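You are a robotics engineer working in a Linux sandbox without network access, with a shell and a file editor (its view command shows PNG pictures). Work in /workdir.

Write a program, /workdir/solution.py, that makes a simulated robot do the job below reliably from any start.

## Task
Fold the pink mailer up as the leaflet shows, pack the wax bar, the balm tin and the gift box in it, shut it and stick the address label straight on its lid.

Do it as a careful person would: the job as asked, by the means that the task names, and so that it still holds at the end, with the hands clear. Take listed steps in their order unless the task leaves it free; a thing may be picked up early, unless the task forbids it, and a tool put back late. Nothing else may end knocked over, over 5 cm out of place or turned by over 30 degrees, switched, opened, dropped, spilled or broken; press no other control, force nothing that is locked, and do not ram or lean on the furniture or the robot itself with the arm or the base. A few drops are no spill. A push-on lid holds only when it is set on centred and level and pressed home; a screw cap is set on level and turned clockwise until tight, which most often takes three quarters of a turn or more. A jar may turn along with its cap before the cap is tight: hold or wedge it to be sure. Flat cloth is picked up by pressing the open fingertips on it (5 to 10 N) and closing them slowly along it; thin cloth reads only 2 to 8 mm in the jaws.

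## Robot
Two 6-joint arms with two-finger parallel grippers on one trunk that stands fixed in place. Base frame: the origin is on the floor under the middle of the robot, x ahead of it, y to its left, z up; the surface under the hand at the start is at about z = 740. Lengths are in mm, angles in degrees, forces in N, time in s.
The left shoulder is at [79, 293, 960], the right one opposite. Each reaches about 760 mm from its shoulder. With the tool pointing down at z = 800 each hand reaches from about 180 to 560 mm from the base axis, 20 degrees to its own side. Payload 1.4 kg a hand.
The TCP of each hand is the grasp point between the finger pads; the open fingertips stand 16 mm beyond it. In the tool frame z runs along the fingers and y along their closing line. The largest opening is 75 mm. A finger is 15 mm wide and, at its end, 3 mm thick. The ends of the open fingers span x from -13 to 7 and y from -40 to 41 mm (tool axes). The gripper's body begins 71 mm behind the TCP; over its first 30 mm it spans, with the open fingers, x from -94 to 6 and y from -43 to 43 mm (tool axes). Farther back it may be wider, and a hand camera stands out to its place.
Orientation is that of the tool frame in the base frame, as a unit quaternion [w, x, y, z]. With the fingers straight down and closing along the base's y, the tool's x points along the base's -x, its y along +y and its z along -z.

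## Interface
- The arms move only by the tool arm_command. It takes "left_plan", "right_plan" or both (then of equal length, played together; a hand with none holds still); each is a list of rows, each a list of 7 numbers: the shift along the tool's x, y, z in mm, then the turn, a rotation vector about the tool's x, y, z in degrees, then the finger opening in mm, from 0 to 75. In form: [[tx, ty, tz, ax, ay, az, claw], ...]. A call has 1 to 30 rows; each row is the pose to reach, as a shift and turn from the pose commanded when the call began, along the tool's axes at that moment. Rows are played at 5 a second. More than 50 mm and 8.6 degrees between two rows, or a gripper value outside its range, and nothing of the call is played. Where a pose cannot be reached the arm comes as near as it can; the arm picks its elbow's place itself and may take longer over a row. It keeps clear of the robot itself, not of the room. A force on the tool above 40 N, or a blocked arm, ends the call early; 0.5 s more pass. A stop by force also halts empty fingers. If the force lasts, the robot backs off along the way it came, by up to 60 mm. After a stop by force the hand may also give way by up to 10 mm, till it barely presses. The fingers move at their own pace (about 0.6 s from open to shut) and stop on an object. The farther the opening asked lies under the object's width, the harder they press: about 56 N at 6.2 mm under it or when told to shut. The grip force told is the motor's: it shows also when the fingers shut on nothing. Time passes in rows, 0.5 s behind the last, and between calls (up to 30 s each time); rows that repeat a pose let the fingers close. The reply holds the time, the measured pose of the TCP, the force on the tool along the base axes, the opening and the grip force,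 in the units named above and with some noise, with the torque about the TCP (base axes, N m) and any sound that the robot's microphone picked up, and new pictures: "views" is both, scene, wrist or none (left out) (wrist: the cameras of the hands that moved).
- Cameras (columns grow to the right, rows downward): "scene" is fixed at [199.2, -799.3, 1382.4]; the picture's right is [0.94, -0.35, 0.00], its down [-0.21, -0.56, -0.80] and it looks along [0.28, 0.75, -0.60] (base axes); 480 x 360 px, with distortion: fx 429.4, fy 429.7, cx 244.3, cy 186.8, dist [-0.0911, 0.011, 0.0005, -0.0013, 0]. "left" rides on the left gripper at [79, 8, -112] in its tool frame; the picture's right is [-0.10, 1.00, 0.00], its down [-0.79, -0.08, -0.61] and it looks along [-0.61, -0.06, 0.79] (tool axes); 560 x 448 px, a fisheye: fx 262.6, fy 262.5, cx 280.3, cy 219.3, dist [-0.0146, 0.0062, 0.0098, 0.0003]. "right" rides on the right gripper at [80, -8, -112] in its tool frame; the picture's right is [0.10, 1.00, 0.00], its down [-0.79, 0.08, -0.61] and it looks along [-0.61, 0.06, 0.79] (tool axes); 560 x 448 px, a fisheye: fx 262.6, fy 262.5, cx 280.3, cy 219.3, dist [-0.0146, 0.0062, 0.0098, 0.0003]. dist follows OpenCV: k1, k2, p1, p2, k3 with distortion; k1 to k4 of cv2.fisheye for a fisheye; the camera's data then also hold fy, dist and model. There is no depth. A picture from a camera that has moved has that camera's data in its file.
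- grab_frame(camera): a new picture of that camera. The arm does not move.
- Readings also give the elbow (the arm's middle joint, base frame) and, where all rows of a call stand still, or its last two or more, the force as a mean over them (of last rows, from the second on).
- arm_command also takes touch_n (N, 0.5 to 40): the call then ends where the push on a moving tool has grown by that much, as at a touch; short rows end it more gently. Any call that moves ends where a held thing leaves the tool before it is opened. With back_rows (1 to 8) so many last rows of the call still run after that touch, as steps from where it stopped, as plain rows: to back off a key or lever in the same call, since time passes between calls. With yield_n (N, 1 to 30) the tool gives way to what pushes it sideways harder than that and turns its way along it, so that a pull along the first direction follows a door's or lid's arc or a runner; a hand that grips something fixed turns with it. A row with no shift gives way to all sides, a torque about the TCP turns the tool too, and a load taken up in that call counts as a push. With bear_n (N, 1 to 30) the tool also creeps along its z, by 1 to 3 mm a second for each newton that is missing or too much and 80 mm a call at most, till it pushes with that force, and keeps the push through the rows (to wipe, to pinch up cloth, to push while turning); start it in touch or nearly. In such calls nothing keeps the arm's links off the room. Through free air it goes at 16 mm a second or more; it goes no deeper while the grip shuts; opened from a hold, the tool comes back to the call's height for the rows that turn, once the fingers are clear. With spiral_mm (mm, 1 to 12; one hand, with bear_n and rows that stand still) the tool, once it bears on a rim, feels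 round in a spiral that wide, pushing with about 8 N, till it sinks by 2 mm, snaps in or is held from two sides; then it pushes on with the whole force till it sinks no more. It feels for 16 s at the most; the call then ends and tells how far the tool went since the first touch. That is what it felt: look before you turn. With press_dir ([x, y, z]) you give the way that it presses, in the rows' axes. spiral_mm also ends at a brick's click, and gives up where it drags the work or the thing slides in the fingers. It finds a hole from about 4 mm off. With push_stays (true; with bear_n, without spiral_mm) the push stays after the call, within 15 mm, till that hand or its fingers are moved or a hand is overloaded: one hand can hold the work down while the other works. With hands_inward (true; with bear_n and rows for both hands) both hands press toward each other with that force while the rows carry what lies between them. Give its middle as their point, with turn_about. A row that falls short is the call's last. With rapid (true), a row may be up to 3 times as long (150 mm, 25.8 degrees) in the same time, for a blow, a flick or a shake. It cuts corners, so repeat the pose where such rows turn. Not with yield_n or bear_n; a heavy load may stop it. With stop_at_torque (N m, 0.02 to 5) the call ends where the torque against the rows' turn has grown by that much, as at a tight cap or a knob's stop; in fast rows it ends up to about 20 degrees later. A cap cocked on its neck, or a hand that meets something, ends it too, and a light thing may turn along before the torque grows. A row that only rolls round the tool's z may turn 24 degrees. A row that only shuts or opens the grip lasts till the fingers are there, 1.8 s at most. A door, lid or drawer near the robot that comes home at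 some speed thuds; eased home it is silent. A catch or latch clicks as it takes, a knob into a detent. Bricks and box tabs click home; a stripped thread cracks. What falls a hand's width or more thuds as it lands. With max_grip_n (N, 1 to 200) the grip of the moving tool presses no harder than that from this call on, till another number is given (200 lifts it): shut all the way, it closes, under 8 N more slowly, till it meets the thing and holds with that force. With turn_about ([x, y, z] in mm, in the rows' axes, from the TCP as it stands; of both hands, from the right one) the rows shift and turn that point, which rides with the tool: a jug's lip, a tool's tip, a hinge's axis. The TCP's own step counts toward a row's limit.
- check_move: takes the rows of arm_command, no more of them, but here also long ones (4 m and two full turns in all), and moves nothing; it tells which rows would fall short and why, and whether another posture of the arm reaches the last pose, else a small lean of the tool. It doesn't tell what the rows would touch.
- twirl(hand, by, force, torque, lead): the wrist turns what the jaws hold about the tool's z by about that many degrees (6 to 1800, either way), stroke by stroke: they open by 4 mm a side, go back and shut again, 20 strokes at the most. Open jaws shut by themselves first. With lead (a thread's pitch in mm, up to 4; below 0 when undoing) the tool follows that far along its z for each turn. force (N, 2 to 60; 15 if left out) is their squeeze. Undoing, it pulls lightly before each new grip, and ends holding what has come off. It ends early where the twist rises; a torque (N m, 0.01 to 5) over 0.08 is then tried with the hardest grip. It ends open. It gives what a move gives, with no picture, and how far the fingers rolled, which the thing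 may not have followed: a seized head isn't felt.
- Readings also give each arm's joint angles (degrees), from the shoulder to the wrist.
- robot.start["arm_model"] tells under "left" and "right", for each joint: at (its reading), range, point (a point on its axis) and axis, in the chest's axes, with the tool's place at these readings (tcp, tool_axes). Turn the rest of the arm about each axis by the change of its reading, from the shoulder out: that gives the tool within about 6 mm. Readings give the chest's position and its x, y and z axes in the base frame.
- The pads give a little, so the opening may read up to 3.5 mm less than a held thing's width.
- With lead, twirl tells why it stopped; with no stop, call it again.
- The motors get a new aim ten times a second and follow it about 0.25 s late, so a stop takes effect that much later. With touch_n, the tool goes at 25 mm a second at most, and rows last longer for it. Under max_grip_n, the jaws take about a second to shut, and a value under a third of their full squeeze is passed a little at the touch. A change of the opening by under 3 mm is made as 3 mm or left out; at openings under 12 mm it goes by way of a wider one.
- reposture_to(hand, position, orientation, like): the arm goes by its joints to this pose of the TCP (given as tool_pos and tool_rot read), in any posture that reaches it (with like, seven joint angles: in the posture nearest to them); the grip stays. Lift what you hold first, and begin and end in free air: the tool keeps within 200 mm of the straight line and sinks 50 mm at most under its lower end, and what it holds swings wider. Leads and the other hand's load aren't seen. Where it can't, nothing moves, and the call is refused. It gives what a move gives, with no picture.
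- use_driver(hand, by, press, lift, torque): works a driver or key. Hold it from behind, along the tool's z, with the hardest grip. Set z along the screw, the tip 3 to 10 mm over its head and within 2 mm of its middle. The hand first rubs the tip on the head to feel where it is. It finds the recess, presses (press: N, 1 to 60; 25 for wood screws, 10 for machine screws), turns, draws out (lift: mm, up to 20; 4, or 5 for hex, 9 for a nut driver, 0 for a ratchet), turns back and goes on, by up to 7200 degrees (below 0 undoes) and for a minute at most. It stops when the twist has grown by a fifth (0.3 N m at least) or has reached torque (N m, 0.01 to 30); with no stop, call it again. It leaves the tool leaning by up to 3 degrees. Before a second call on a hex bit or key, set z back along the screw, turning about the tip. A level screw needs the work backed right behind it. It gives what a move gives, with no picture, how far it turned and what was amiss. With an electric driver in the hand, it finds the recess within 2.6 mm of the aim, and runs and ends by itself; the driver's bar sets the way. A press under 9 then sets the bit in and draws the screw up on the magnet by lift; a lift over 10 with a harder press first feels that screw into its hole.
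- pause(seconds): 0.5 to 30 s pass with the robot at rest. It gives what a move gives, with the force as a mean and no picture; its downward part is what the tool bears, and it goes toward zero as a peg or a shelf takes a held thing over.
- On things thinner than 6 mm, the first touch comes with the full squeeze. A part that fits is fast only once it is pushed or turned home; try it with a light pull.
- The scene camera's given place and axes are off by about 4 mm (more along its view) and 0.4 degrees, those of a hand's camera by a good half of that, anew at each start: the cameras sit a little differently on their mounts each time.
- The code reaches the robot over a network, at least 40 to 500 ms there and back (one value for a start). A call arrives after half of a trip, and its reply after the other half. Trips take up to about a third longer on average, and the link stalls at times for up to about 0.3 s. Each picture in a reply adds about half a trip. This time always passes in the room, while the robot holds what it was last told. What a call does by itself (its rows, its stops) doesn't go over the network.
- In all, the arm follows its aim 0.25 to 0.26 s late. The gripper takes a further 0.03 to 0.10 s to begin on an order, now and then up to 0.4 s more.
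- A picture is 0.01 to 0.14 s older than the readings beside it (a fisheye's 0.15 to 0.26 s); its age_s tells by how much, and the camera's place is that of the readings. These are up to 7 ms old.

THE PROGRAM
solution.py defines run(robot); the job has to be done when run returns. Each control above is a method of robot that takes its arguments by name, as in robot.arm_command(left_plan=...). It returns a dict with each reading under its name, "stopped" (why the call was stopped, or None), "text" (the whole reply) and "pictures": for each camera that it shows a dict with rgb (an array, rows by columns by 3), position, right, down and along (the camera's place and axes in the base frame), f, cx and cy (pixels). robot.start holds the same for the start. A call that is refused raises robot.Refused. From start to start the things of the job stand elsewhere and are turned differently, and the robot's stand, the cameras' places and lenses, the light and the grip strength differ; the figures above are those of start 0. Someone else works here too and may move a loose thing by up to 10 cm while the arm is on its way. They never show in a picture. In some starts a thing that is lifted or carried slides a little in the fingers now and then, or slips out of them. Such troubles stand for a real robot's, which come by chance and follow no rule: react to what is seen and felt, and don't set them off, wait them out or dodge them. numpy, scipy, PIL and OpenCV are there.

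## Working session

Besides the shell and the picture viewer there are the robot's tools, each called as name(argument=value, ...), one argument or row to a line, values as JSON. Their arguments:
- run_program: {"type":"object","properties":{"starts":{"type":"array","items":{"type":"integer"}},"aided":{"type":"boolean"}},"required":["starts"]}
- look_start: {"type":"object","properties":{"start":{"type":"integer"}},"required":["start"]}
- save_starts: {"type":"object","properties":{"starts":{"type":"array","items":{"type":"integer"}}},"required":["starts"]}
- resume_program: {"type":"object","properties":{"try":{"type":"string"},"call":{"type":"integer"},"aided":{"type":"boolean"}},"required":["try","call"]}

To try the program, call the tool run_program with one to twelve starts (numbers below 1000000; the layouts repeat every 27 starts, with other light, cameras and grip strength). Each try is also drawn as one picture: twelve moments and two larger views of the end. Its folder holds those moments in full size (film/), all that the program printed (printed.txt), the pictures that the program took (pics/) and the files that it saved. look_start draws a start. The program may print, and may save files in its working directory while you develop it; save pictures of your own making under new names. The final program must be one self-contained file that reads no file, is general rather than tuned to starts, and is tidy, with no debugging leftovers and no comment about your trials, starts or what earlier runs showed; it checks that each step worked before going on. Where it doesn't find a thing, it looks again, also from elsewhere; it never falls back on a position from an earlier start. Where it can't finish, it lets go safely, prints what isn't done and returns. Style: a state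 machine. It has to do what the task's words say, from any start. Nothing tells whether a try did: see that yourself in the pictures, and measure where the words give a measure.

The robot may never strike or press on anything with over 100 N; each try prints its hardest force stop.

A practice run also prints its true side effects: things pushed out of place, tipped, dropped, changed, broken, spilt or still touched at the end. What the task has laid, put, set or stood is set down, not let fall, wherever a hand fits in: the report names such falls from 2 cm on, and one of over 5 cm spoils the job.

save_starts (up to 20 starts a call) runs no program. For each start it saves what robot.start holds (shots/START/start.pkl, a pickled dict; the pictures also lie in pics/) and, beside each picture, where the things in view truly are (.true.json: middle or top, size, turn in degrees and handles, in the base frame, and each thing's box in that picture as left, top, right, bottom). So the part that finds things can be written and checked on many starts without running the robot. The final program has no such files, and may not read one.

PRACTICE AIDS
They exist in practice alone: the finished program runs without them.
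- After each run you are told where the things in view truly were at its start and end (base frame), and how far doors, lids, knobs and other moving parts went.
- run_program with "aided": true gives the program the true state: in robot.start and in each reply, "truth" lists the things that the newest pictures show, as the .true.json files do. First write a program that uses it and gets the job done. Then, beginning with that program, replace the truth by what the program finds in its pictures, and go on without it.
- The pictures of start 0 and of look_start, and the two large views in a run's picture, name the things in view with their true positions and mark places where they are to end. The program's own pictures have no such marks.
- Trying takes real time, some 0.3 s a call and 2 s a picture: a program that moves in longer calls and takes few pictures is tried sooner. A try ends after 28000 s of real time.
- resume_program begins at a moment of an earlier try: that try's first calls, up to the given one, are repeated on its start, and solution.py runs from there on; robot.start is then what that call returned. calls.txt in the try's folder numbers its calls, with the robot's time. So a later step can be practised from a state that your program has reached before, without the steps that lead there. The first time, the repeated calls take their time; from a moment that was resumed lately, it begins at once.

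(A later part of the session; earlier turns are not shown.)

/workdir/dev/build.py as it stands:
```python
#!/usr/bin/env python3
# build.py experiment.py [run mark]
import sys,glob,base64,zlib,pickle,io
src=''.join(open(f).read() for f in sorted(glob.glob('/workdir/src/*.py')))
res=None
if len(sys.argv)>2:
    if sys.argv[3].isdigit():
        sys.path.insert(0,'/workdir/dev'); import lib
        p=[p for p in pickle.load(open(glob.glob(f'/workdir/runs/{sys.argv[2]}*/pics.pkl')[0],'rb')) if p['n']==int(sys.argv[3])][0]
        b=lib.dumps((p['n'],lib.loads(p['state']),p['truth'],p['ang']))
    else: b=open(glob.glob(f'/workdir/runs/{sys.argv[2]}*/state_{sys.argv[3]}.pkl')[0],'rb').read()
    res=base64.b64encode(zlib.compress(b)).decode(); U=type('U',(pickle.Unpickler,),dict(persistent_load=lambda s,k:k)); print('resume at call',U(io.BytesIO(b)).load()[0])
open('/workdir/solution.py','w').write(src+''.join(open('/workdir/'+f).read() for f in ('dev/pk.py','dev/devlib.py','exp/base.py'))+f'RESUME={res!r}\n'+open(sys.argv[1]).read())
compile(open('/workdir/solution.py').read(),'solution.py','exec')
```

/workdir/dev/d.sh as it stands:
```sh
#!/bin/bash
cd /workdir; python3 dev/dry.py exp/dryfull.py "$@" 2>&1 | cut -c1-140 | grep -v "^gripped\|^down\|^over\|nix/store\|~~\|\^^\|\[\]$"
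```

```bash
cd /workdir && ls && wc -l src/*.py && cat src/60_fold.py
```

```text
dev
exp
pics
runs
shots
solution.py
src
start0
v
    98 src/10_geom.py
   114 src/15_view.py
   190 src/20_arm.py
   188 src/30_mailer.py
    92 src/35_room.py
   185 src/37_track.py
   118 src/38_wares.py
   179 src/40_motion.py
    72 src/45_plan.py
   142 src/50_job.py
   362 src/60_fold.py
    86 src/70_pack.py
   146 src/80_close.py
    80 src/85_label.py
   340 src/90_states.py
  2392 total

# ---------------------------------------------------------------- folding

TOE = np.array([-6.0, 0.0, 15.2])       # the fingertip's corner on its slanted side
PALM = np.array([6.0, 0.0, -71.0])      # the edge of the hand's body between the fingers
CREASE_TORQUE = 1.2                     # N mm for each mm of a crease that is being folded
ROLLING = np.transpose([                # a side wall's roll; the finger's radius and lean, the opening, the effort
    (10, 48, 45, 10, 1), (25, 48, 45, 60, 1), (45, 48, 40, 72, 1), (70, 47, 33, 74, 1),
    (95, 46, 22, 66, 1), (120, 46, 10, 53, 1), (142, 47, 2, 42, 0.6)])


def springs_back_to(angle):
    return 0.56 * max(angle - 12.5, 0)


class Flap:
    """A flat flap, and how a finger raises it: one corner of its tip lifts the edge, the other slips in under it.

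    A row holds the flap's angle, the finger's distance from the crease, the hand's twist, pitch and lean,
    the share of the force that acts along the flap, and the opening.
    """

    def __init__(self, name, across, yaw, length, force, *rows):
        self.name, self.across, self.yaw, self.length, self.force = name, across, yaw, length, force
        self.finger = np.sign(np.cross(Z, PANELS[name][2]) @ turn(Z, yaw)[:3, 1])
        self.table = 0.0        # the height at which the finger has felt the table
        lift = atan2(7.5, length)
        self.landing = (0, length + 8, -8, 0, 6, 0, 60)
        self.lifting = [(0.7 * lift, length, -8, 25, 6, 1, 60), (lift, length, -8, 35, 35, 1, 60),
                        (lift, length, 8, 35, 35, 0.9, 60)]
        self.rows = rows


def front_wall(arm):
    return Flap("front", arm.side * 45, -arm.side * 90, WALL, 7,
                (20, 65, 8, 38, 38, 0.9, 60), (35, 62, 4, 40, 38, 0.6, 60), (50, 58, 0, 42, 35, 0.3, 60),
                (70, 52, 0, 45, 25, 0, 30), *[(angle, 50, 0, 45, 10, 0, 20) for angle in (90, 110, 125, 140)])


def back_ear(arm):
    return Flap(arm.name + " back ear", 82, 0, EAR, 5.5,
                (22, 51.5, 8, 35, 38, 0.65, 60), (38, 49, 4, 35, 38, 0.45, 60), (55, 44, 0, 35, 32, 0.15, 60),
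                (75, 38, 0, 25, 20, 0, 30), *[(angle, 36, 0, 20, 10, 0, 20) for angle in (95, 115, 135)])


def side_wall(arm):
    return Flap(arm.name + " outer", 0, 0, SIDE_FLAP, 4.2,
                (11, 133, 8, 35, 42, 0.8, 60), (19, 127, 4, 30, 55, 0.4, 60), (28, 115, 0, 25, 65, 0, 50),
                (40, 100, 0, 25, 65, 0, 50), (55, 96, 0, 25, 58, 0, 50),
                *[(angle, 96, 0, 25, 50, 0, 60) for angle in (70, 85, 96)])


class Folder(Finder):

    def along(self, *direction):
        return self.box[:3, :3] @ direction

    def on_panel(self, name, angle, radius, across, **others):
        """A point on a panel's outer face at some fold, the way out from the crease, and the way it folds."""
        _, point, axis, _ = PANELS[name]
        at = panel_poses(self.box, {**self.angles, **others, name: angle})[name]
        out = np.cross(Z, axis)
        return apply(at, point + across * np.abs(axis) + radius * out - CARD / 2 * Z), at[:3, :3] @ out, at[:3, 2]

    def pushing(self, name, angle, radius, across, attitude, opening=None, edgewise=0.0, effort=1.0, **others):
        """The stop at which a hand holds a panel at an angle, against its crease."""
        point, out, onward = self.on_panel(name, angle, radius, across, **others)
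        _, _, axis, outline = PANELS[name]
        force = effort * CREASE_TORQUE * np.ptp(outline @ axis) * min(angle / 12.5, 1) / radius
        return Stop(pose(point, self.box[:3, :3]) @ attitude, opening, force * onward - edgewise * out,
                    {**others, name: angle})

    def pin(self, arm):
        """Hold the mailer down with the open fingertips."""
        def way(y, yaw, pitch):
            return [Stop(self.hand((51, arm.side * y, CARD + 7 * sin(pitch)), -arm.side * yaw, pitch), 60)]

        stop, = way(*self.roomiest(arm, way, (35, 20), (90, 65, 45), (45, 35, 25, 15, 8)))
        self.reach(arm, self.reachable(arm, shift(z=80) @ stop.tool), stop.opening)
        self.move(arm, stop)
        self.press(arm, -23 * Z)
        arm.holding = "floor"

    def unpin(self, *arms, rise=90.0):
        for arm in arms:
            arm.holding = None
        self.together({arm: [Stop(arm.tool), shift(z=8) @ arm.tool] for arm in arms}, stride=3)
        self.together({arm: [self.reachable(arm, shift(z=rise) @ arm.goal)] for arm in arms})

    def drag(self, target):
        """Slide the flat blank with the fingertips of both hands."""
        def hold(arm, box, yaw, y, lean):
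            return box @ hand_pose((0, arm.side * y, CARD + 2), -arm.side * yaw, 12, arm.side * lean)

        ways, holds = {}, {}
        for arm in self.arms:
            choice = self.roomiest(arm, lambda *choice: [Stop(hold(arm, box, *choice), 0) for box in (self.box, target)],
                                   (15, 45, 70), (140, 120, 105), (0, 15))
            first, last, holds[arm] = [hold(arm, box, *choice) for box in (self.box, target, pose())]
            self.reach(arm, shift(z=40) @ first, 0)
            way = apply(last, TIP) - apply(first, TIP)
            push = 3.7 * way / max(np.linalg.norm(way), 4) - 7 * Z
            ways[arm] = [first, *[Stop(first, push=-7 * Z)] * 2, Stop(first, push=push), Stop(last, push=push)]
        self.together(ways, stride=8, twist=2)
        left, right = [apply(arm.tool, TIP) for arm in self.arms]
        self.box = on_table(*left[:2], atan2(*(left - right)[1::-1]) - 90) @ shift(y=-apply(holds[self.left], TIP)[1])
        self.note('dragged')
        self.unpin(*self.arms)

    def slide(self, arm, target):
        """Move the blank by its raised front wall."""
        wall = self.angles["front"]

        def way(pitch):
            upright = hand_pose((-HALF_DEPTH, arm.side * 30, 45), -arm.side * 90, pitch)
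            return [Stop(self.box @ turn(Y, wall - 90, PANELS["front"][1]) @ upright, 36, angles={"front": wall})]

        grasp, = way(*self.roomiest(arm, way, (30, 20, 40)))
        self.reach(arm, grasp.tool @ shift(z=-45), 36)
        self.move(arm, grasp)
        self.grip(arm, 0, max_grip_n=45)
        self.holds(arm, "front", 1, 5)
        self.carry(target)
        self.let_go(arm)

    def under(self, flap, angle, radius, twist, pitch, lean, share, opening, effort=1.0, down=0.0):
        """The stop of a hand for a row of a flap."""
        attitude = hand_pose((0, 0, flap.table), flap.yaw + flap.finger * twist, pitch, -flap.finger * lean,
                             TOE + flap.finger * opening / 2 * Y)
        stop = self.pushing(flap.name, angle, radius, flap.across, attitude, opening,
                            share * flap.force * (1 + 0.1 * self.attempt), effort)
        stop.push -= down * Z
        return stop

    def scoop(self, arm, flap):
        """Feel for the table beside a flat flap, push against its edge, and fold it up."""
        def toe():
            """How far the fingertip's corner is beyond the flap's edge, and how high."""
            edge, out, _ = self.on_panel(flap.name, 0, flap.length, flap.across)
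            return np.array([out, Z]) @ (apply(arm.tool, TOE + flap.finger * arm.width / 2 * Y) - edge)

        beside = self.under(flap, *flap.landing)
        self.reach(arm, self.reachable(arm, shift(z=40) @ beside.tool), beside.opening)
        self.move(arm, beside, stride=15)
        self.press(arm, -5 * Z)
        flap.table = np.clip(toe()[1], -3, 3)
        self.move(arm, *[self.under(flap, 0, flap.length - 1, -8, 0, 6, share, 60, down=down) for share, down in (
            (0.3, 5), (0.6, 5), (0.8, 4.5), (1, 4), (1, 3), (1, 2), (1, 2))], stride=3)
        self.note(('toe', round(float(flap.table), 1), *toe().round(1).tolist()))
        if toe()[0] < -10 and self.angles.get(flap.name, 0) < 3:
            raise Trouble(f"the finger has slid over the {flap.name}")
        self.move(arm, *[self.under(flap, *row) for row in flap.lifting], stride=4, twist=4)
        self.note('under')
        self.move(arm, *[self.under(flap, *row) for row in flap.rows], stride=5 + flap.length / 50)
        self.note('over')

    def raise_front(self, arm):
        flap = front_wall(arm)
        self.scoop(arm, flap)
        self.insist([arm], self.on_panel("front", 140, 0, 0)[2], 9)
        self.call("pause", seconds=4)
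        self.move(arm, *[self.under(flap, angle, 50, 0, 45, 10, 0, 20, 0) for angle in (120, 95, 72)], stride=10)
        self.angles["front"] = springs_back_to(140)
        self.move(arm, shift(z=45) @ arm.goal)

    def right_front(self, arm):
        """Push the front wall upright again."""
        attitude = hand_pose((0, 0, 0), -arm.side * 90, 25, arm.side * 32, TIP + arm.side * 2.5 * Y)
        stops = [self.pushing("front", angle, 48, arm.side * 50, attitude, 0, 0, effort)
                 for angle, effort in ((60, 0), (72, 0), (90, 0.4))]
        self.reach(arm, shift(z=35) @ stops[0].tool, 0)
        self.move(arm, *stops, stride=8)
        self.note('pushed')
        self.move(arm, stops[1], stops[0], shift(z=35) @ stops[0].tool, stride=6)
        self.note('front')

    def sweep(self, arm, name, across, length=EAR, peak=135, seconds=5):
        """Fold in an ear or a wing that stands free in the air, with the inner face of a finger."""
        parent = inverse(self.box) @ panel_poses(self.box, self.angles)[PANELS[name][0]]
        tilt = atan2(parent[2, 0], parent[0, 0])

        def stop(pitch, wedge, angle, radius, opening, effort=1.0):
            corner = (6 * np.sign(pitch - tilt), arm.side * opening / 2, 15.2)
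            attitude = pose(axes=parent[:3, :3]) @ hand_pose((0, 0, 0), 0, pitch - tilt, -arm.side * wedge, corner)
            result = self.pushing(name, angle, radius, across, attitude, opening, 0, effort)
            result.angles = {name: max(angle, 0)}
            return result

        def way(pitch, wedge):
            return [stop(pitch, wedge, -10, length + 6, 24, 0), stop(pitch, wedge, -10, length - 6, 24, 0),
                    stop(pitch, wedge, 10, length - 9, 24), stop(pitch, wedge, 35, length - 13, 24),
                    *[stop(pitch, np.interp(angle, (35, 95), (wedge, 5)), angle, length - 15, 24)
                      for angle in steps(35, peak, 20)]]

        pitch, wedge = self.roomiest(arm, way, (20, 10, 30, 0, 40), (50, 40))
        stops = way(pitch, wedge)
        self.reach(arm, pose(self.along(0, arm.side * 15, 10)) @ stops[0].tool, 24)
        self.move(arm, *stops, stride=8)
        self.note('swept')
        self.insist([arm], self.on_panel(name, peak, 0, 0)[2], 5)
        self.call("pause", seconds=seconds)
        rest = springs_back_to(peak)
        self.move(arm, *[stop(pitch, 10, angle, length - 15, 40, 0) for angle in steps(peak, rest - 12, 20)], stride=12)
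        self.angles[name] = rest
        self.move(arm, Stop(arm.goal @ shift(z=-50), angles={name: rest}))

    def fold_flat_ear(self, arm):
        flap = back_ear(arm)
        self.scoop(arm, flap)
        self.insist([arm], self.on_panel(flap.name, 135, 0, 0)[2], 5)
        self.move(arm, *[self.under(flap, angle, 36, 0, 20, 10, 0, 30, 0) for angle in (115, 90, 62)], stride=10)
        self.angles[flap.name] = springs_back_to(135)
        self.move(arm, arm.goal @ shift(z=-45))

    def on_ear(self, arm, lead, wall, opening=None, down=0.0, box=None):
        """The stop of a hand that holds its back ear by the faces; the wall's angle exceeds its pitch by lead."""
        upright = hand_pose((28, arm.side * EAR_AT, 33), 0, 90 - lead)
        return Stop((self.box if box is None else box) @ turn(-Y, wall - 90, PANELS["back"][1]) @ upright,
                    opening, -down * Z, {"back": wall, arm.name + " back ear": 90})

    def take_ear(self, arm):
        def way(lead):
            grasp = self.on_ear(arm, lead, self.angles.get("back", 0), 36)
            return [Stop(grasp.tool @ shift(z=-40), 36, angles=grasp.angles), grasp]

        arm.lead, = self.roomiest(arm, way, range(40, -31, -5))
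        self.reach(arm, way(arm.lead)[0].tool, 36)
        self.move(arm, way(arm.lead)[1])
        self.grip(arm, 0, max_grip_n=45)
        self.note('gripped')
        self.holds(arm, "ear", 1, 5)

    def heave(self, arm):
        """Turn the back wall by the ear that a hand holds, as far as the hand has room."""
        stops = [self.on_ear(arm, arm.lead, wall, None, 7) for wall in steps(self.angles.get("back", 0), 88, 3)]
        stops[1:] = itertools.takewhile(lambda stop: self.leeway(arm, [stop]) > 4, stops[1:])
        self.move(arm, *stops, twist=4)
        self.angles.update(stops[-1].angles)
        self.note(('heaved', self.angles["back"]))
        return self.angles["back"]

    def carry(self, target):
        """Move the mailer by what the hands hold of it."""
        change, lift, self.box = target @ inverse(self.box), shift(z=5), target
        self.together({arm: [lift @ arm.tool, lift @ change @ arm.tool, Stop(change @ arm.tool, push=arm.push)]
                       if arm.holding else [arm.goal, self.lookout(arm), self.lookout(arm)]
                       for arm in self.arms}, stride=10, twist=2)
        self.note('carried')

    def on_ears(self, arm, y, z, down=0.0):
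        return Stop(self.hand((9, arm.side * y, z), 0, 33), None, -down * Z,
                    {f"{arm.name} {wall} ear": 90 for wall in ("front", "back")})

    def take_ears(self, arm):
        """Take the ends of both ears of a side, so lightly that they can turn between the fingers."""
        self.reach(arm, self.on_ears(arm, 93, 21).tool @ shift(z=-65), 34)
        self.move(arm, self.on_ears(arm, 93, 21), stride=12)
        self.move(arm, Stop(self.on_ears(arm, EAR_AT, 21).tool, 14))
        self.grip(arm, 0, max_grip_n=12)
        self.note('light')
        self.holds(arm, "ears", 1, 6)

    def draw_ears_down(self, arm):
        """With the ears on the floor, the front and back walls stand upright."""
        self.move(arm, self.on_ears(arm, EAR_AT, 5, 20), stride=2)
        self.note('down')
        self.move(arm, Stop(arm.tool, push=-11 * Z))
        self.angles.update(front=91, back=91)
        self.holds(arm, "ears", 1, 6)

    def holds(self, arm, part, least, most):
        """Check by the opening that the fingers have shut on as much card as they should."""
        arm.holding = part if least <= arm.width <= most or DRY else None
        if not arm.holding:
            raise Trouble(f"the {arm.name} hand has shut on {arm.width:.0f} mm")

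    def let_go(self, arm, opening=36, rise=45):
        if arm.holding == "floor":
            return self.unpin(arm)
        arm.holding = None
        self.move(arm, Stop(arm.tool))
        arm.contact = TIP
        self.grip(arm, opening)
        self.move(arm, self.reachable(arm, arm.goal @ shift(z=-rise)))

    def raise_side(self, arm):
        flap = side_wall(arm)
        self.scoop(arm, flap)
        self.move(arm, *[self.under(flap, angle, radius, 0, 25, 60, 0, 60, 0)
                         for angle, radius in ((80, 100), (60, 100), (38, 105), (35, 160))])
        self.angles[flap.name] = springs_back_to(93)

    def roll_side(self, arm):
        """Roll a side wall down over the ears with one finger while the other backs it."""
        side = arm.name

        def stop(outer, roll):
            top = np.interp(roll, (0, 25, 100, 160), (0, 13, 65, 80))
            radius, lean, opening, effort = [np.interp(roll, ROLLING[0], values) for values in ROLLING[1:]]
            attitude = hand_pose((0, 0, 0), 0, 48, -arm.side * min(lean + 0.6 * (90 - outer), 45),
                                 (5, -arm.side * opening / 2, 15.2))
            return self.pushing(side + " inner", roll - top, radius, 28, attitude, opening, 0, effort * (roll > rolled),
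                                **{side + " outer": outer, side + " top": top})

        raised, rolled = self.angles[side + " outer"], min(self.rolled(arm), 110)
        first = stop(raised - 10, 0.8 * rolled)
        self.reach(arm, first.tool @ shift(z=-45), first.opening)
        self.move(arm, first, *[stop(outer, rolled + 10) for outer in steps(raised, 90, 20)], stride=12)
        self.note('upright')
        self.move(arm, *[stop(90, roll) for roll in ROLLING[0] if roll > rolled + 12], stride=6)
        self.note('rolled')

    def rolled(self, arm):
        return max(sum(self.angles.get(f"{arm.name} {part}", 0) for part in ("top", "inner")), 0)

    def lock(self, *names):
        self.locked.update(names)
        self.angles.update(dict.fromkeys(names, 90))

    def press_tabs(self, arm):
        """Square the rolled wall's top with the palm, pinch the wall flat and press it till its tabs click home."""
        home = {f"{arm.name} {part}": 90 for part in ("outer", "top", "inner")}

        def astride(opening):
            return Stop(self.hand((34, arm.side * (95 - opening / 2), 20), 0, 50), opening, -3 * Z, home)

        self.clicks, arm.contact = 0, PALM
        self.move(arm, astride(38), stride=4)
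        self.note('astride')
        self.press(arm, -24 * Z)
        self.note('squared')
        self.press(arm, -3 * Z)
        self.move(arm, astride(12), stride=2)
        for force in (12, 20, 26, 26, 30):
            self.grip(arm, 0, max_grip_n=45)
            self.note('pinched')
            if arm.width > 12:
                raise Trouble(f"the {arm.name} wall does not go down")
            self.grip(arm, 16)
            self.press(arm, -force * Z)
            self.note(force)
            if self.clicks:
                break
            self.press(arm, -3 * Z)
        else:
            if not DRY: raise Trouble(f"the tabs of the {arm.name} wall do not click home")
        self.lock(*home, arm.name + " front ear", arm.name + " back ear")
        self.move(arm, Stop(arm.tool), Stop(self.hand((10, arm.side * 89.8, 36), 0, 48), angles=home), stride=6)
        arm.contact = TIP
        self.grip(arm, 0)
        self.press(arm, -8 * Z)
        self.holds(arm, "wall", 6, 12)

    def hold_wall(self, arm, x=5, pitch=40):
        """Take a finished side wall by its faces."""
        wall = {f"{arm.name} {part}": 90 for part in ("outer", "top", "inner", "front ear", "back ear")}
        tool = self.hand((x, arm.side * 89.8, 45), 0, pitch)
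        self.reach(arm, tool @ shift(z=-50), 36)
        self.move(arm, Stop(tool, angles=wall))
        self.grip(arm, 0, max_grip_n=30)
        self.press(arm, -6 * Z)
        self.holds(arm, "wall", 6, 12)
```

```bash
cd /workdir && cat src/90_states.py && cat exp/full.py exp/base.py
```

```text
# ---------------------------------------------------------------- the states

class Machine(Labeller):
    """Each state does one step of the job, checks it, and gives the next state.

    A state that raises Trouble is entered again after the hands have made room and looked anew.
    """

    TRIES = 4

    def work(self):
        state, failures = self.finding_the_mailer, Counter()
        while state:
            try:
                self.attempt = failures[state]
                state = state()
                self.reached(state)
            except (Trouble, self.robot.Refused) as trouble:
                if state != self.making_room:
                    self.interrupted = state
                if isinstance(trouble, Slipped):
                    self.left.held, self.label_in_hand = {}, None
                print(f"Trouble while {self.interrupted.__name__.replace('_', ' ')}: {trouble}.")
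                failures[self.interrupted] += 1
                state = self.making_room if failures[self.interrupted] < self.TRIES else self.giving_up

    def back_off(self, arm):
        """Ease off, open the fingers and draw a hand out of the mailer."""
        arm.holding = None
        if apply(arm.tool, TIP)[2] < TABLE_Z + 165 or arm.width < 70:
            self.let_go(arm, np.clip(arm.width + 12, 36, 75))
            self.move(arm, self.reachable(arm, shift(z=40) @ arm.goal))

    def making_room(self):
        idle = [arm for arm in self.arms if not (arm.holding and arm.width > 0.8) and not arm.held
                and not (arm is self.right and self.label_in_hand is not None)]
        for arm in idle:
            self.back_off(arm)
        if self.interrupted != self.finding_the_mailer:
            self.inspect(*idle, unsure=self.touched)
        return self.interrupted

    def giving_up(self):
        print(f"Not done: {self.interrupted.__name__.replace('_', ' ')}, and the steps after it.")
        for arm in self.arms:
            with suppress(Trouble, self.robot.Refused):
                for _, held in arm.held.values():
                    self.move(arm, shift(z=TRAY_Z - (arm.tool @ held)[2, 3]) @ arm.goal, stride=6)
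            with suppress(Trouble, self.robot.Refused):
                if arm is self.left or self.label_in_hand is None:
                    self.back_off(arm)
        return None

    def expect(self, name, least, most=180):
        if not least <= self.angles.get(name, 0) <= most:
            raise Trouble(f"the {name} stands at {self.angles.get(name, 0):.0f} degrees")

    def lacks(self, name, least):
        return self.angles.get(name, 0) < least

    def best_place(self, works=(), room=None, yaws=(0,), nearest=0):
        """The handiest place at which the mailer, a room round it and the hands at their stops keep clear of things.

        Also tells whether the present place will do as well.
        """
        solids = {**mailer_solids(self.box, self.angles), **({"room": (room, self.box)} if room else {})}

        def leeway(change, least):
            if change is not changes[0]:
                least = 2 * gap({name: (solid, change @ at) for name, (solid, at) in solids.items()},
                                self.things, least / 2 + 1)[0] - 2
            for arm, stop in works:
                if least > -20:
                    hand = arm_solids(arm, change @ stop.tool, stop.opening)
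                    least = gap(hand, self.things, gap(hand, PLATFORM, least + 5)[0] - 5)[0]
            return least

        places = np.array([self.box] + [on_table(x, y, yaw) for x in range(350, 471, 10) if x >= nearest
                                        for y in range(-170, 120, 8) for yaw in yaws])
        changes = list(places @ inverse(self.box))
        ease = np.min([[18] * len(places)] + [arm.margin(changes @ stop.tool) + 4 for arm, stop in works], 0) * 1.0
        x, y = places[:, :2, 3].T
        costs = 2 * np.abs(x - 410) + np.abs(y + 10) + 6 * np.abs([heading(place) for place in places])
        best = None
        for i in np.argsort((costs - 30 * ease)[1:]) + 1:
            if best is None or costs[i] - 30 * ease[i] < costs[best] - 30 * ease[best]:
                ease[i] = leeway(changes[i], ease[i])
                best = min(i, best or i, key=lambda k: costs[k] - 30 * ease[k])
        present = leeway(changes[0], ease[0])
        log('   place', np.r_[places[best, :2, 3], heading(places[best]), present, ease[best]].round())
        return places[best], present > min(ease[best], 10) - 4 and x[0] >= nearest - 5

    def place_for(self, arm, flap, **limits):
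        rows = [flap.landing, flap.lifting[1], *flap.rows[:4]]
        return self.best_place([(arm, self.under(flap, *row)) for row in rows], **limits)

    def centre_mailer(self, room):
        target, _ = self.best_place(room=room)
        if np.abs(difference(self.box, target) * (1, 1, 0, 0, 0, 4)).max() > 12:
            self.carry(target)

    def make_way(self, arm, flap):
        """Bring the blank to where a hand can raise a flap, and pin it with the other hand."""
        other = self.other(arm)
        if arm.holding:
            self.let_go(arm)
            self.inspect(*self.arms)
        target, will_do = self.place_for(arm, flap, yaws=(0, arm.side * 8, arm.side * 16))
        if not will_do:
            if other.holding:
                self.let_go(other)
            self.slide(self.right, target)
            self.inspect(*self.arms)
        self.keep_pinned(other)

    def keep_pinned(self, arm):
        if not arm.holding:
            self.pin(arm)
            self.inspect(self.other(arm))

    def ensure(self, arm, name, least, fold, *how):
        """Make a fold unless it is there, and check it."""
        if self.lacks(name, least):
            fold(arm, *how)
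            self.inspect(arm, unsure=[name])
        self.expect(name, least)

    def finding_the_mailer(self):
        self.find_mailer()
        self.calibrate()
        self.table_edge = self.box[0, 3] - 142
        stand, clarity = find_stand([self.sight(arm) for arm in self.arms], self.box)
        log('stand', stand[:2, 3], heading(stand), clarity)
        if clarity > 0.25:
            self.things["leaflet"] = STAND, stand
        return self.finding_the_other_things

    def finding_the_other_things(self):
        self.find_wares(WARES)
        x, y = self.wares[GIFT][:2, 3] - self.wares[TIN][:2, 3]
        self.things["tray"] = TRAY, on_table(*self.wares[WAX][:2, 3], atan2(y, x))
        self.find_label()
        return self.placing_the_blank

    def placing_the_blank(self):
        """The finger needs some table in front of the blank, so this comes no nearer than it was laid."""
        self.inspect(*self.arms)
        for _ in range(3):
            target, will_do = self.place_for(self.right, front_wall(self.right), nearest=min(self.table_edge + 140, 470))
            if will_do and abs(heading(self.box)) < 12:
                return self.raising_the_front_wall
            self.drag(target)
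            self.inspect(*self.arms)
        raise Trouble("the blank does not come along")

    def raising_the_front_wall(self):
        if self.attempt and self.left.holding and self.lacks("front", 5):
            self.table_edge += 15
            self.let_go(self.left)
            return self.placing_the_blank
        self.keep_pinned(self.left)
        self.ensure(self.right, "front", 60, self.raise_front)
        return self.folding_the_right_ears

    def fold_ears(self, arm):
        self.make_way(arm, back_ear(arm))
        self.ensure(arm, arm.name + " front ear", 58, self.sweep, arm.name + " front ear", -85)
        self.ensure(arm, arm.name + " back ear", 58, self.fold_flat_ear)

    def folding_the_right_ears(self):
        self.fold_ears(self.right)
        return self.folding_the_left_ears

    def folding_the_left_ears(self):
        self.fold_ears(self.left)
        return self.raising_the_left_side

    def fold_side(self, arm):
        if self.lacks(arm.name + " outer", 22):
            self.make_way(arm, side_wall(arm))
        self.ensure(arm, arm.name + " outer", 22, self.raise_side)

    def raising_the_left_side(self):
        self.fold_side(self.left)
        return self.raising_the_right_side

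    def raising_the_right_side(self):
        self.fold_side(self.right)
        self.let_go(self.left)
        self.inspect(self.left)
        return self.raising_the_back_wall

    def raising_the_back_wall(self):
        """The hands take turns at the back ears; each turns the wall as far as its wrist goes."""
        arm = self.left if self.right.holding else self.right
        other = self.other(arm)
        if not arm.holding:
            self.take_ear(arm)
        if other.holding:
            self.centre_mailer(block((-70, 70), (-245, 245), (50, 110)))
            self.let_go(other)
            self.inspect(other)
        angle = self.heave(arm)
        self.inspect(other, unsure=["back"])
        self.expect("back", angle - 15)
        if angle < 20:
            raise Trouble("the back wall does not come up")
        return self.standing_the_walls_upright if arm is self.left and angle > 78 else self.raising_the_back_wall

    def standing_the_walls_upright(self):
        if not self.left.holding:
            return self.raising_the_back_wall
        if self.lacks("front", 80):
            self.right_front(self.right)
        self.take_ears(self.right)
        self.let_go(self.left)
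        self.draw_ears_down(self.right)
        self.inspect(self.left, unsure=["front", "back", "left outer"])
        return self.rolling_the_left_wall

    def rolling_the_left_wall(self):
        if not self.right.holding and not self.left.holding:
            return self.raising_the_back_wall
        if "left inner" not in self.locked:
            if self.lacks("back", 86) or self.lacks("front", 86):
                self.right.holding = None
                raise Trouble("the walls do not stand upright")
            self.roll_side(self.left)
            self.press_tabs(self.left)
        if self.right.holding:
            self.let_go(self.right)
        self.inspect(self.right, unsure=["right outer"])
        return self.rolling_the_right_wall

    def rolling_the_right_wall(self):
        if "right inner" not in self.locked:
            if self.attempt or self.lacks("back", 86) or self.lacks("front", 86):
                self.take_ears(self.right)
                self.grip(self.left, 16)
                self.draw_ears_down(self.right)
                self.grip(self.left, 0)
                self.let_go(self.right)
                self.inspect(self.right, unsure=["right outer"])
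            self.roll_side(self.right)
            self.press_tabs(self.right)
        if self.right.holding:
            self.centre_mailer(block((-70, 100), (-200, 200), (50, 110)))
            self.let_go(self.right, rise=100)
        self.lock("front", "back")
        self.inspect(self.right)
        return self.leaning_the_lid_back

    def leaning_the_lid_back(self):
        self.lean_lid(self.right)
        self.inspect(self.right, unsure=["lid"])
        self.expect("lid", -45, -15)
        self.let_go(self.left, rise=70)
        return self.packing

    def packing(self):
        if self.left.held:
            ware = next(ware for ware in WARES if ware.name in self.left.held)
        else:
            ware = next(ware for ware in WARES if ware not in self.packed)
            self.find_wares([ware], self.wares[ware][:2, 3])
            self.pick(self.left, ware)
        self.inspect(self.right)
        self.put(self.left, ware)
        self.count_contents(self.left)
        if ware not in self.packed:
            raise Trouble(f"the {ware.name} does not lie in its place")
        return self.packing if len(self.packed) < len(WARES) else self.creasing_the_tuck_flap

    def creasing_the_tuck_flap(self):
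        if not self.left.holding:
            self.inspect(*self.arms)
            self.hold_wall(self.left)
            self.inspect(self.right)
        if self.lacks("tuck", 33):
            self.crease_tuck(self.right)
            self.inspect(self.right, unsure=["lid", "tuck"])
        self.expect("tuck", 33)
        self.let_go(self.left, rise=70)
        return self.folding_the_wings

    def folding_the_wings(self):
        self.inspect(*self.arms)
        self.fold_wings()
        self.inspect(*self.arms, unsure=["lid", "left wing", "right wing"])
        self.expect("left wing", 38)
        self.expect("right wing", 38)
        return self.lowering_the_lid

    def lowering_the_lid(self):
        self.lower_lid()
        self.inspect(*self.arms, unsure=["lid", "tuck", "left wing", "right wing"])
        self.expect("lid", 30)
        self.expect("left wing", 80)
        self.expect("right wing", 80)
        return self.tucking_the_flap_in

    def tucking_the_flap_in(self):
        if not self.left.holding:
            self.bear_on_wall(self.left)
            self.inspect(self.right)
        self.tuck_in(self.right)
        self.inspect(self.right, unsure=["lid", "tuck"])
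        self.expect("tuck", 85)
        return self.pressing_the_lid_shut

    def pressing_the_lid_shut(self):
        self.press_lid(self.right)
        if self.left.holding:
            self.unpin(self.left)
        self.inspect(*self.arms, unsure=["lid"])
        self.expect("lid", 86)
        return self.taking_the_label

    def taking_the_label(self):
        self.find_label()
        self.take_label(self.right)
        return self.sticking_the_label_on

    def sticking_the_label_on(self):
        if self.label_in_hand is None:
            return self.taking_the_label if self.label_on_lid() is None else self.smoothing_the_label
        self.lay_label(self.right)
        return self.smoothing_the_label

    def smoothing_the_label(self):
        self.smooth_label(self.left)
        self.inspect(self.right, self.left)
        offset = self.label_on_lid()
        if offset is None:
            raise Trouble("the label is not on the lid")
        if abs(offset[5]) > 8:
            print(f"Not done: the label sticks {abs(offset[5]):.0f} degrees askew.")
        return None
def experiment(j):
    if getattr(j,'state',None):
        first=getattr(j,j.state); j.__class__=type('J',(Job,),dict(finding_the_mailer=lambda s:first))
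    j.work()
class Job(Aided,Machine):
    TRIES=3
    def reached(j,state):
        j.state=state and state.__name__; mark(j,str(j.state)+(str(len(j.packed)) if j.state=='packing' else ''))
    def tracked(j,fit):
        r=j.robot; seen={}; fresh=set(); an=dict(fit.angles); e=''
        for p in r.pics[-len(fit.sights):]:
            seen.update({k:t for n,t in p['truth'].items() for k in [NAMES.get(n[12:])] if k in p['fresh']}); fresh|=set(p['fresh'])
        an.update({k:r.ang[k] for k in fresh})
        if len(seen)>2:
            B=true_box(seen,an)
            if not hasattr(j,'gauge'): j.gauge=j.box@inverse(B)
            e=difference(j.gauge@B,fit.box)[[0,1,5]]
        last=_LAST.setdefault('fit',{})
        ks=[k for k in PANELS if k in an and (abs(fit.angles.get(k,0)-an[k])>4 and k not in j.locked or abs(fit.angles.get(k,0)-last.get(k,0))>4)]; last.update({k:fit.angles.get(k,0) for k in ks})
        log(f'[{r.n}] seen',I([*fit.box[:2,3],heading(fit.box)]),e,f'sh{fit.share():.2f}',' '.join(f'{short(k)}={fit.angles.get(k,0):.0f}'+(f'/{an[k]:.0f}' if k in fresh else '') for k in ks))
    def located(j,w,at,m,share):
        t=j.robot.truth.get(w.name if w else 'address label'); e=''
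        if t and hasattr(j,'gauge'): e=np.r_[apply(at,(0,0,w.size[2]/2 if w else 0))-apply(j.gauge,t['centre']),wrap(heading(at)-heading(j.gauge)-t['yaw'],90)*(not(w and w.round))],t['tilt']
        log('    at',w.name[:4] if w else 'label',I(apply(inverse(j.box),at[:3,3])),m,share,*e)
def print(*a,p=print): log('!!',*a)
```

```bash
cd /workdir && python3 dev/build.py exp/full.py && cat dev/L.sh dev/dd.sh && cat dev/devlib.py | head -120
```

```text
#!/bin/bash
# L.sh run from to [width]
sed -n "$2,$3p" /workdir/runs/$1*/log.txt | sed -E 's/\.0([], ])/\1/g; s/  +/ /g; s/, /,/g' | cut -c1-${4:-170}
#!/bin/bash
/workdir/dev/d.sh "$@" | grep -v "^astride" | sed -E 's/ +/ /g; s/\. /,/g; s/\.\]/]/; s/ place //' | tr -d '\n' | sed 's/=====/\n/g'
# ---- development only
import pickle, base64, zlib, time, traceback, json
np.set_printoptions(precision=1,suppress=True,linewidth=220)
_LOG=open('log.txt','w')
def log(*a,print=print):
    print(*[round(float(x),2) if isinstance(x,(float,np.floating)) else x for x in a],file=_LOG,flush=True)
NAMES={'front wall':'front','back wall':'back','lid':'lid','tuck flap':'tuck'}
for _s in('left','right'):
    for _a,_b in(('front ear',)*2,('back ear',)*2,('lid wing','wing'),('outer wall','outer'),('wall top','top'),('inner wall','inner')): NAMES[f'{_s} {_a}']=f'{_s} {_b}'
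class Rec:
    def __init__(s,robot,n=0):
        s.r=robot; s.start=robot.start; s.Refused=robot.Refused; s.n=n; s.truth={}; s.ang={}; s.job=None; s.fresh=[]; s.take(robot.start); s.pics=[]
    def take(s,r):
        s.fresh=[]
        for t in r.get('truth',[]):
            s.truth[t['name']]=t; k=NAMES.get(t['name'][12:])
            if k: s.ang[k]=t['now']; s.fresh.append(k)
        for w in('front','back'):
            for k in [k for k in s.fresh if k.endswith(w+' ear')][:1]:
                if w not in s.fresh:
                    a=np.array(s.truth['pink mailer '+k]['axis'])*(1 if k[0]=='l' else -1); s.ang[w]=float(atan2(abs(a[2]),np.sign(a[0])*np.hypot(a[0],a[1]))); s.fresh.append(w); s.truth.pop(f'pink mailer {w} wall',0)
    def __getattr__(s,n):
        def f(**kw):
            try: r=getattr(s.r,n)(**kw)
            finally: s.n+=1
            s.take(r)
            for l in r['text'].split('\n'):
                if l and not l.startswith(('clock','left_','right_','chest','taken')) and 'joints allow' not in l: log('  !',s.n,l)
            for c,p in r['pictures'].items():
                j=s.job
                s.pics.append(dict(n=s.n,cam=c,pic=p,truth=dict(s.truth),ang=dict(s.ang),fresh=s.fresh,state=j and dumps(state_of(j))))
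            return r
        return f
def state_of(j):
    d={k:v for k,v in j.__dict__.items() if k not in('robot','left','right','arms','reply','interrupted')}
    d['_arms']=[dict(a.__dict__) for a in j.arms]; return d
def mark(j,name):
    import os
    while os.path.exists(f'state_{name}.pkl'): name+='+'
    open(f'state_{name}.pkl','wb').write(dumps((j.robot.n,state_of(j),j.robot.truth,j.robot.ang))); log('== mark',name,j.robot.n,'t',j.reply.get('clock'))
def short(k): return ''.join(w[0].upper() for w in k.split()) if ' ' in k else k
def show(j,tag='',pic=None):
    r=j.robot
    for c in (pic or '').split(): r.grab_frame(camera=c)
    m=r.truth.get('pink mailer',{}); B=inverse(j.box)
    log(f'[{r.n}]',tag,m.get('centre'),m.get('yaw',-90)+90,m.get('tilt'),' '.join(f'{short(k)}={r.ang[k]:.0f}' for k in PANELS if k in r.fresh and abs(r.ang[k])>.5),
        '|',*[x for a in j.arms if moved(a) for x in (a.name[0],apply(B@a.tool,TIP),apply(B@a.tool,TIP)-apply(B@a.goal,TIP),'F',B[:3,:3]@a.force,f'w{a.width}')])
def run(robot):
    t0=time.time()
    if RESUME:
        n,st,truth,ang=loads(zlib.decompress(base64.b64decode(RESUME))); rec=Rec(robot,n); rec.truth={**truth,**rec.truth}; rec.ang={**ang,**rec.ang}
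        j=Job.__new__(Job); j.arms=[Arm.__new__(Arm),Arm.__new__(Arm)]; j.left,j.right=j.arms
        for a,d in zip(j.arms,st.pop('_arms')): a.__dict__.update(d)
        j.__dict__.update(st); j.robot=rec; j.reply=robot.start
    else:
        rec=Rec(robot); j=Job(rec)
    rec.job=j
    try: experiment(j)
    except Exception: log("".join([l for l in traceback.format_exc().splitlines(True) if "~~" not in l and "^^" not in l][-5:])); print("CRASH")
    mark(j,'end'); log('real',time.time()-t0,'cpu',time.process_time(),'pics',len(rec.pics))
    pickle.dump(rec.pics,open('pics.pkl','wb'))
_LAST={}; DRY=0
def moved(a):
    p=np.r_[apply(a.tool,TIP),a.aim[:3,3],a.width]; m=np.abs(p-_LAST.get(a.name,0)).max()>1.5
    if m: _LAST[a.name]=p
    return m
class Aided:
    """truth in place of the tracker"""
    verbose=1; clicks=0
    def roomiest(j,arm,way,*ch,**kw):
        try: b=super().roomiest(arm,way,*ch,**kw)
        except Trouble:
            for c in list(itertools.product(*ch))[:2]: log('   ',c,why(j,arm,way(*c)))
            raise
        w=why(j,arm,way(*b)); nm=way.__qualname__.split('.')[1]
        if (w and w[0][0]<6) or (nm!='reach' and b!=tuple(c[0] for c in ch)): log('   ',nm,b,w)
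        return b
    def observe(j,*arms,tag=''):
        r=j.robot; seen={}
        for a in arms:
            j.look(a); seen.update({k:t for n,t in r.truth.items() for k in [NAMES.get(n[12:])] if k in r.fresh})
        if not arms: seen={k:t for n,t in r.truth.items() for k in [NAMES.get(n[12:])] if k in r.fresh}
        j.angles.update({k:t['now'] for k,t in seen.items()})
        j.angles.update({k:r.ang[k] for k in('front','back')})
        for k,t in seen.items():
            par=PANELS[k][0]
            if par not in seen and par[-5:]=='outer' and len(seen)>2:
                B=true_box({n:u for n,u in seen.items() if not(n.startswith(par[:-5]) and n[-3:] in('top','ner'))},j.angles); q=apply(inverse(B),t['pivot'])
                j.angles[par]=r.ang[par]=atan2(q[2]-1.5,abs(q[1])-93.3); log('  (derived',par,j.angles[par])
        if not hasattr(j,'gauge'): j.gauge=j.box0@inverse(true_box({NAMES[n[12:]]:t for n,t in j.true0.items() if n[12:] in NAMES},{}))
        if len(seen)>2: j.box=j.gauge@true_box(seen,j.angles)
        log(f'[{r.n}] seen',tag,j.box[:2,3],heading(j.box),' '.join(f'{short(k)}={j.angles[k]:.0f}' for k in PANELS if (k in seen or k in('front','back')) and abs(j.angles[k])>.5))
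    def true_at(j,name):
        t=j.robot.truth[name]; return j.gauge@on_table(*t['centre'][:2],t['yaw'],t['foot_top_z'][0])
    def show_wares(j):
        for w in WARES: a=inverse(j.box)@j.true_at(w.name); log('    ',w.name,a[:3,3],heading(a),j.robot.truth[w.name]['tilt'])
    def note(j,tag=''):
        tag=I(tag) if isinstance(tag,tuple) and not isinstance(tag[0],str) else tag
        r=j.robot; B=inverse(j.box); last=_LAST.setdefault('ang',{}); ch=[k for k in PANELS if k in r.fresh and abs(r.ang[k]-last.get(k,0))>1]; last.update({k:r.ang[k] for k in ch})
        m=r.truth.get('pink mailer',{}); m=(m.get('centre'),m.get('yaw',-90)+90,m.get('tilt'))
        log(f'[{r.n}]',tag,*(m if m!=_LAST.get('m') else ()),' '.join(f'{short(k)}={r.ang[k]:.0f}' for k in ch),'|',
            *[x for a in j.arms if moved(a) for x in (a.name[0],I(apply(B@a.tool,TIP)),I(apply(B@a.tool,TIP)-apply(B@a.goal,TIP)),'F'+I(B[:3,:3]@a.force),f'w{a.width:.0f}')]); _LAST['m']=m
def I(v): return '('+','.join(str(int(round(x))) for x in v)+')'
def true_box(seen,angles):
    P=panel_poses(pose(),angles); a=[];b=[]
    for k,t in seen.items():
        _,p,ax,o=PANELS[k]; p=p.copy()
        if 'ear' in k: p[0]=89*np.sign(o[0,0])
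        if 'wing' in k: p[0]=175
        a.append(apply(P[k],p)[:2]); b.append(t['pivot'][:2])
    a,b=np.array(a)@[1,1j],np.array(b)@[1,1j]; w=np.sum((b-b.mean())*np.conj(a-a.mean())); w/=abs(w); c=b.mean()-w*a.mean()
    return on_table(c.real,c.imag,np.angle(w,deg=True))
def why(j,arm,stops):
    an=dict(j.angles); op=arm.opening; o=j.other(arm); out=[]
    for i,s in enumerate(stops):
        an.update(s.angles); op=op if s.opening is None else s.opening; S=arm_solids(arm,s.tool,op); M=mailer_solids(j.box,an); F={k:S.pop(k) for k in list(S) if k[:3] in('tip','fin')}
        q=arm.motor_angles(s.tool); e=np.r_[np.minimum(q-arm.limits[:,0],arm.limits[:,1]-q),q[2]-arm.crook-14]
        g1=gap({**S,**F},{**{'o '+k:v for k,v in arm_solids(o,o.goal,o.opening).items()},**PLATFORM}); g2=gap(S,{**M,**TABLE,**j.things}); g3=gap(F,{**{k:v for k,v in M.items() if k not in s.angles and apply(v[1],v[0].middle)[2]>745},**j.things})
        out+=[(round(3*(e.min()-3)),'joint',int(e.argmin()),i),(round(g1[0]-8),*g1[1:],i),(round(g2[0]),*g2[1:],i),(round(g3[0]+6),*g3[1:],i)]
    seen={}
```

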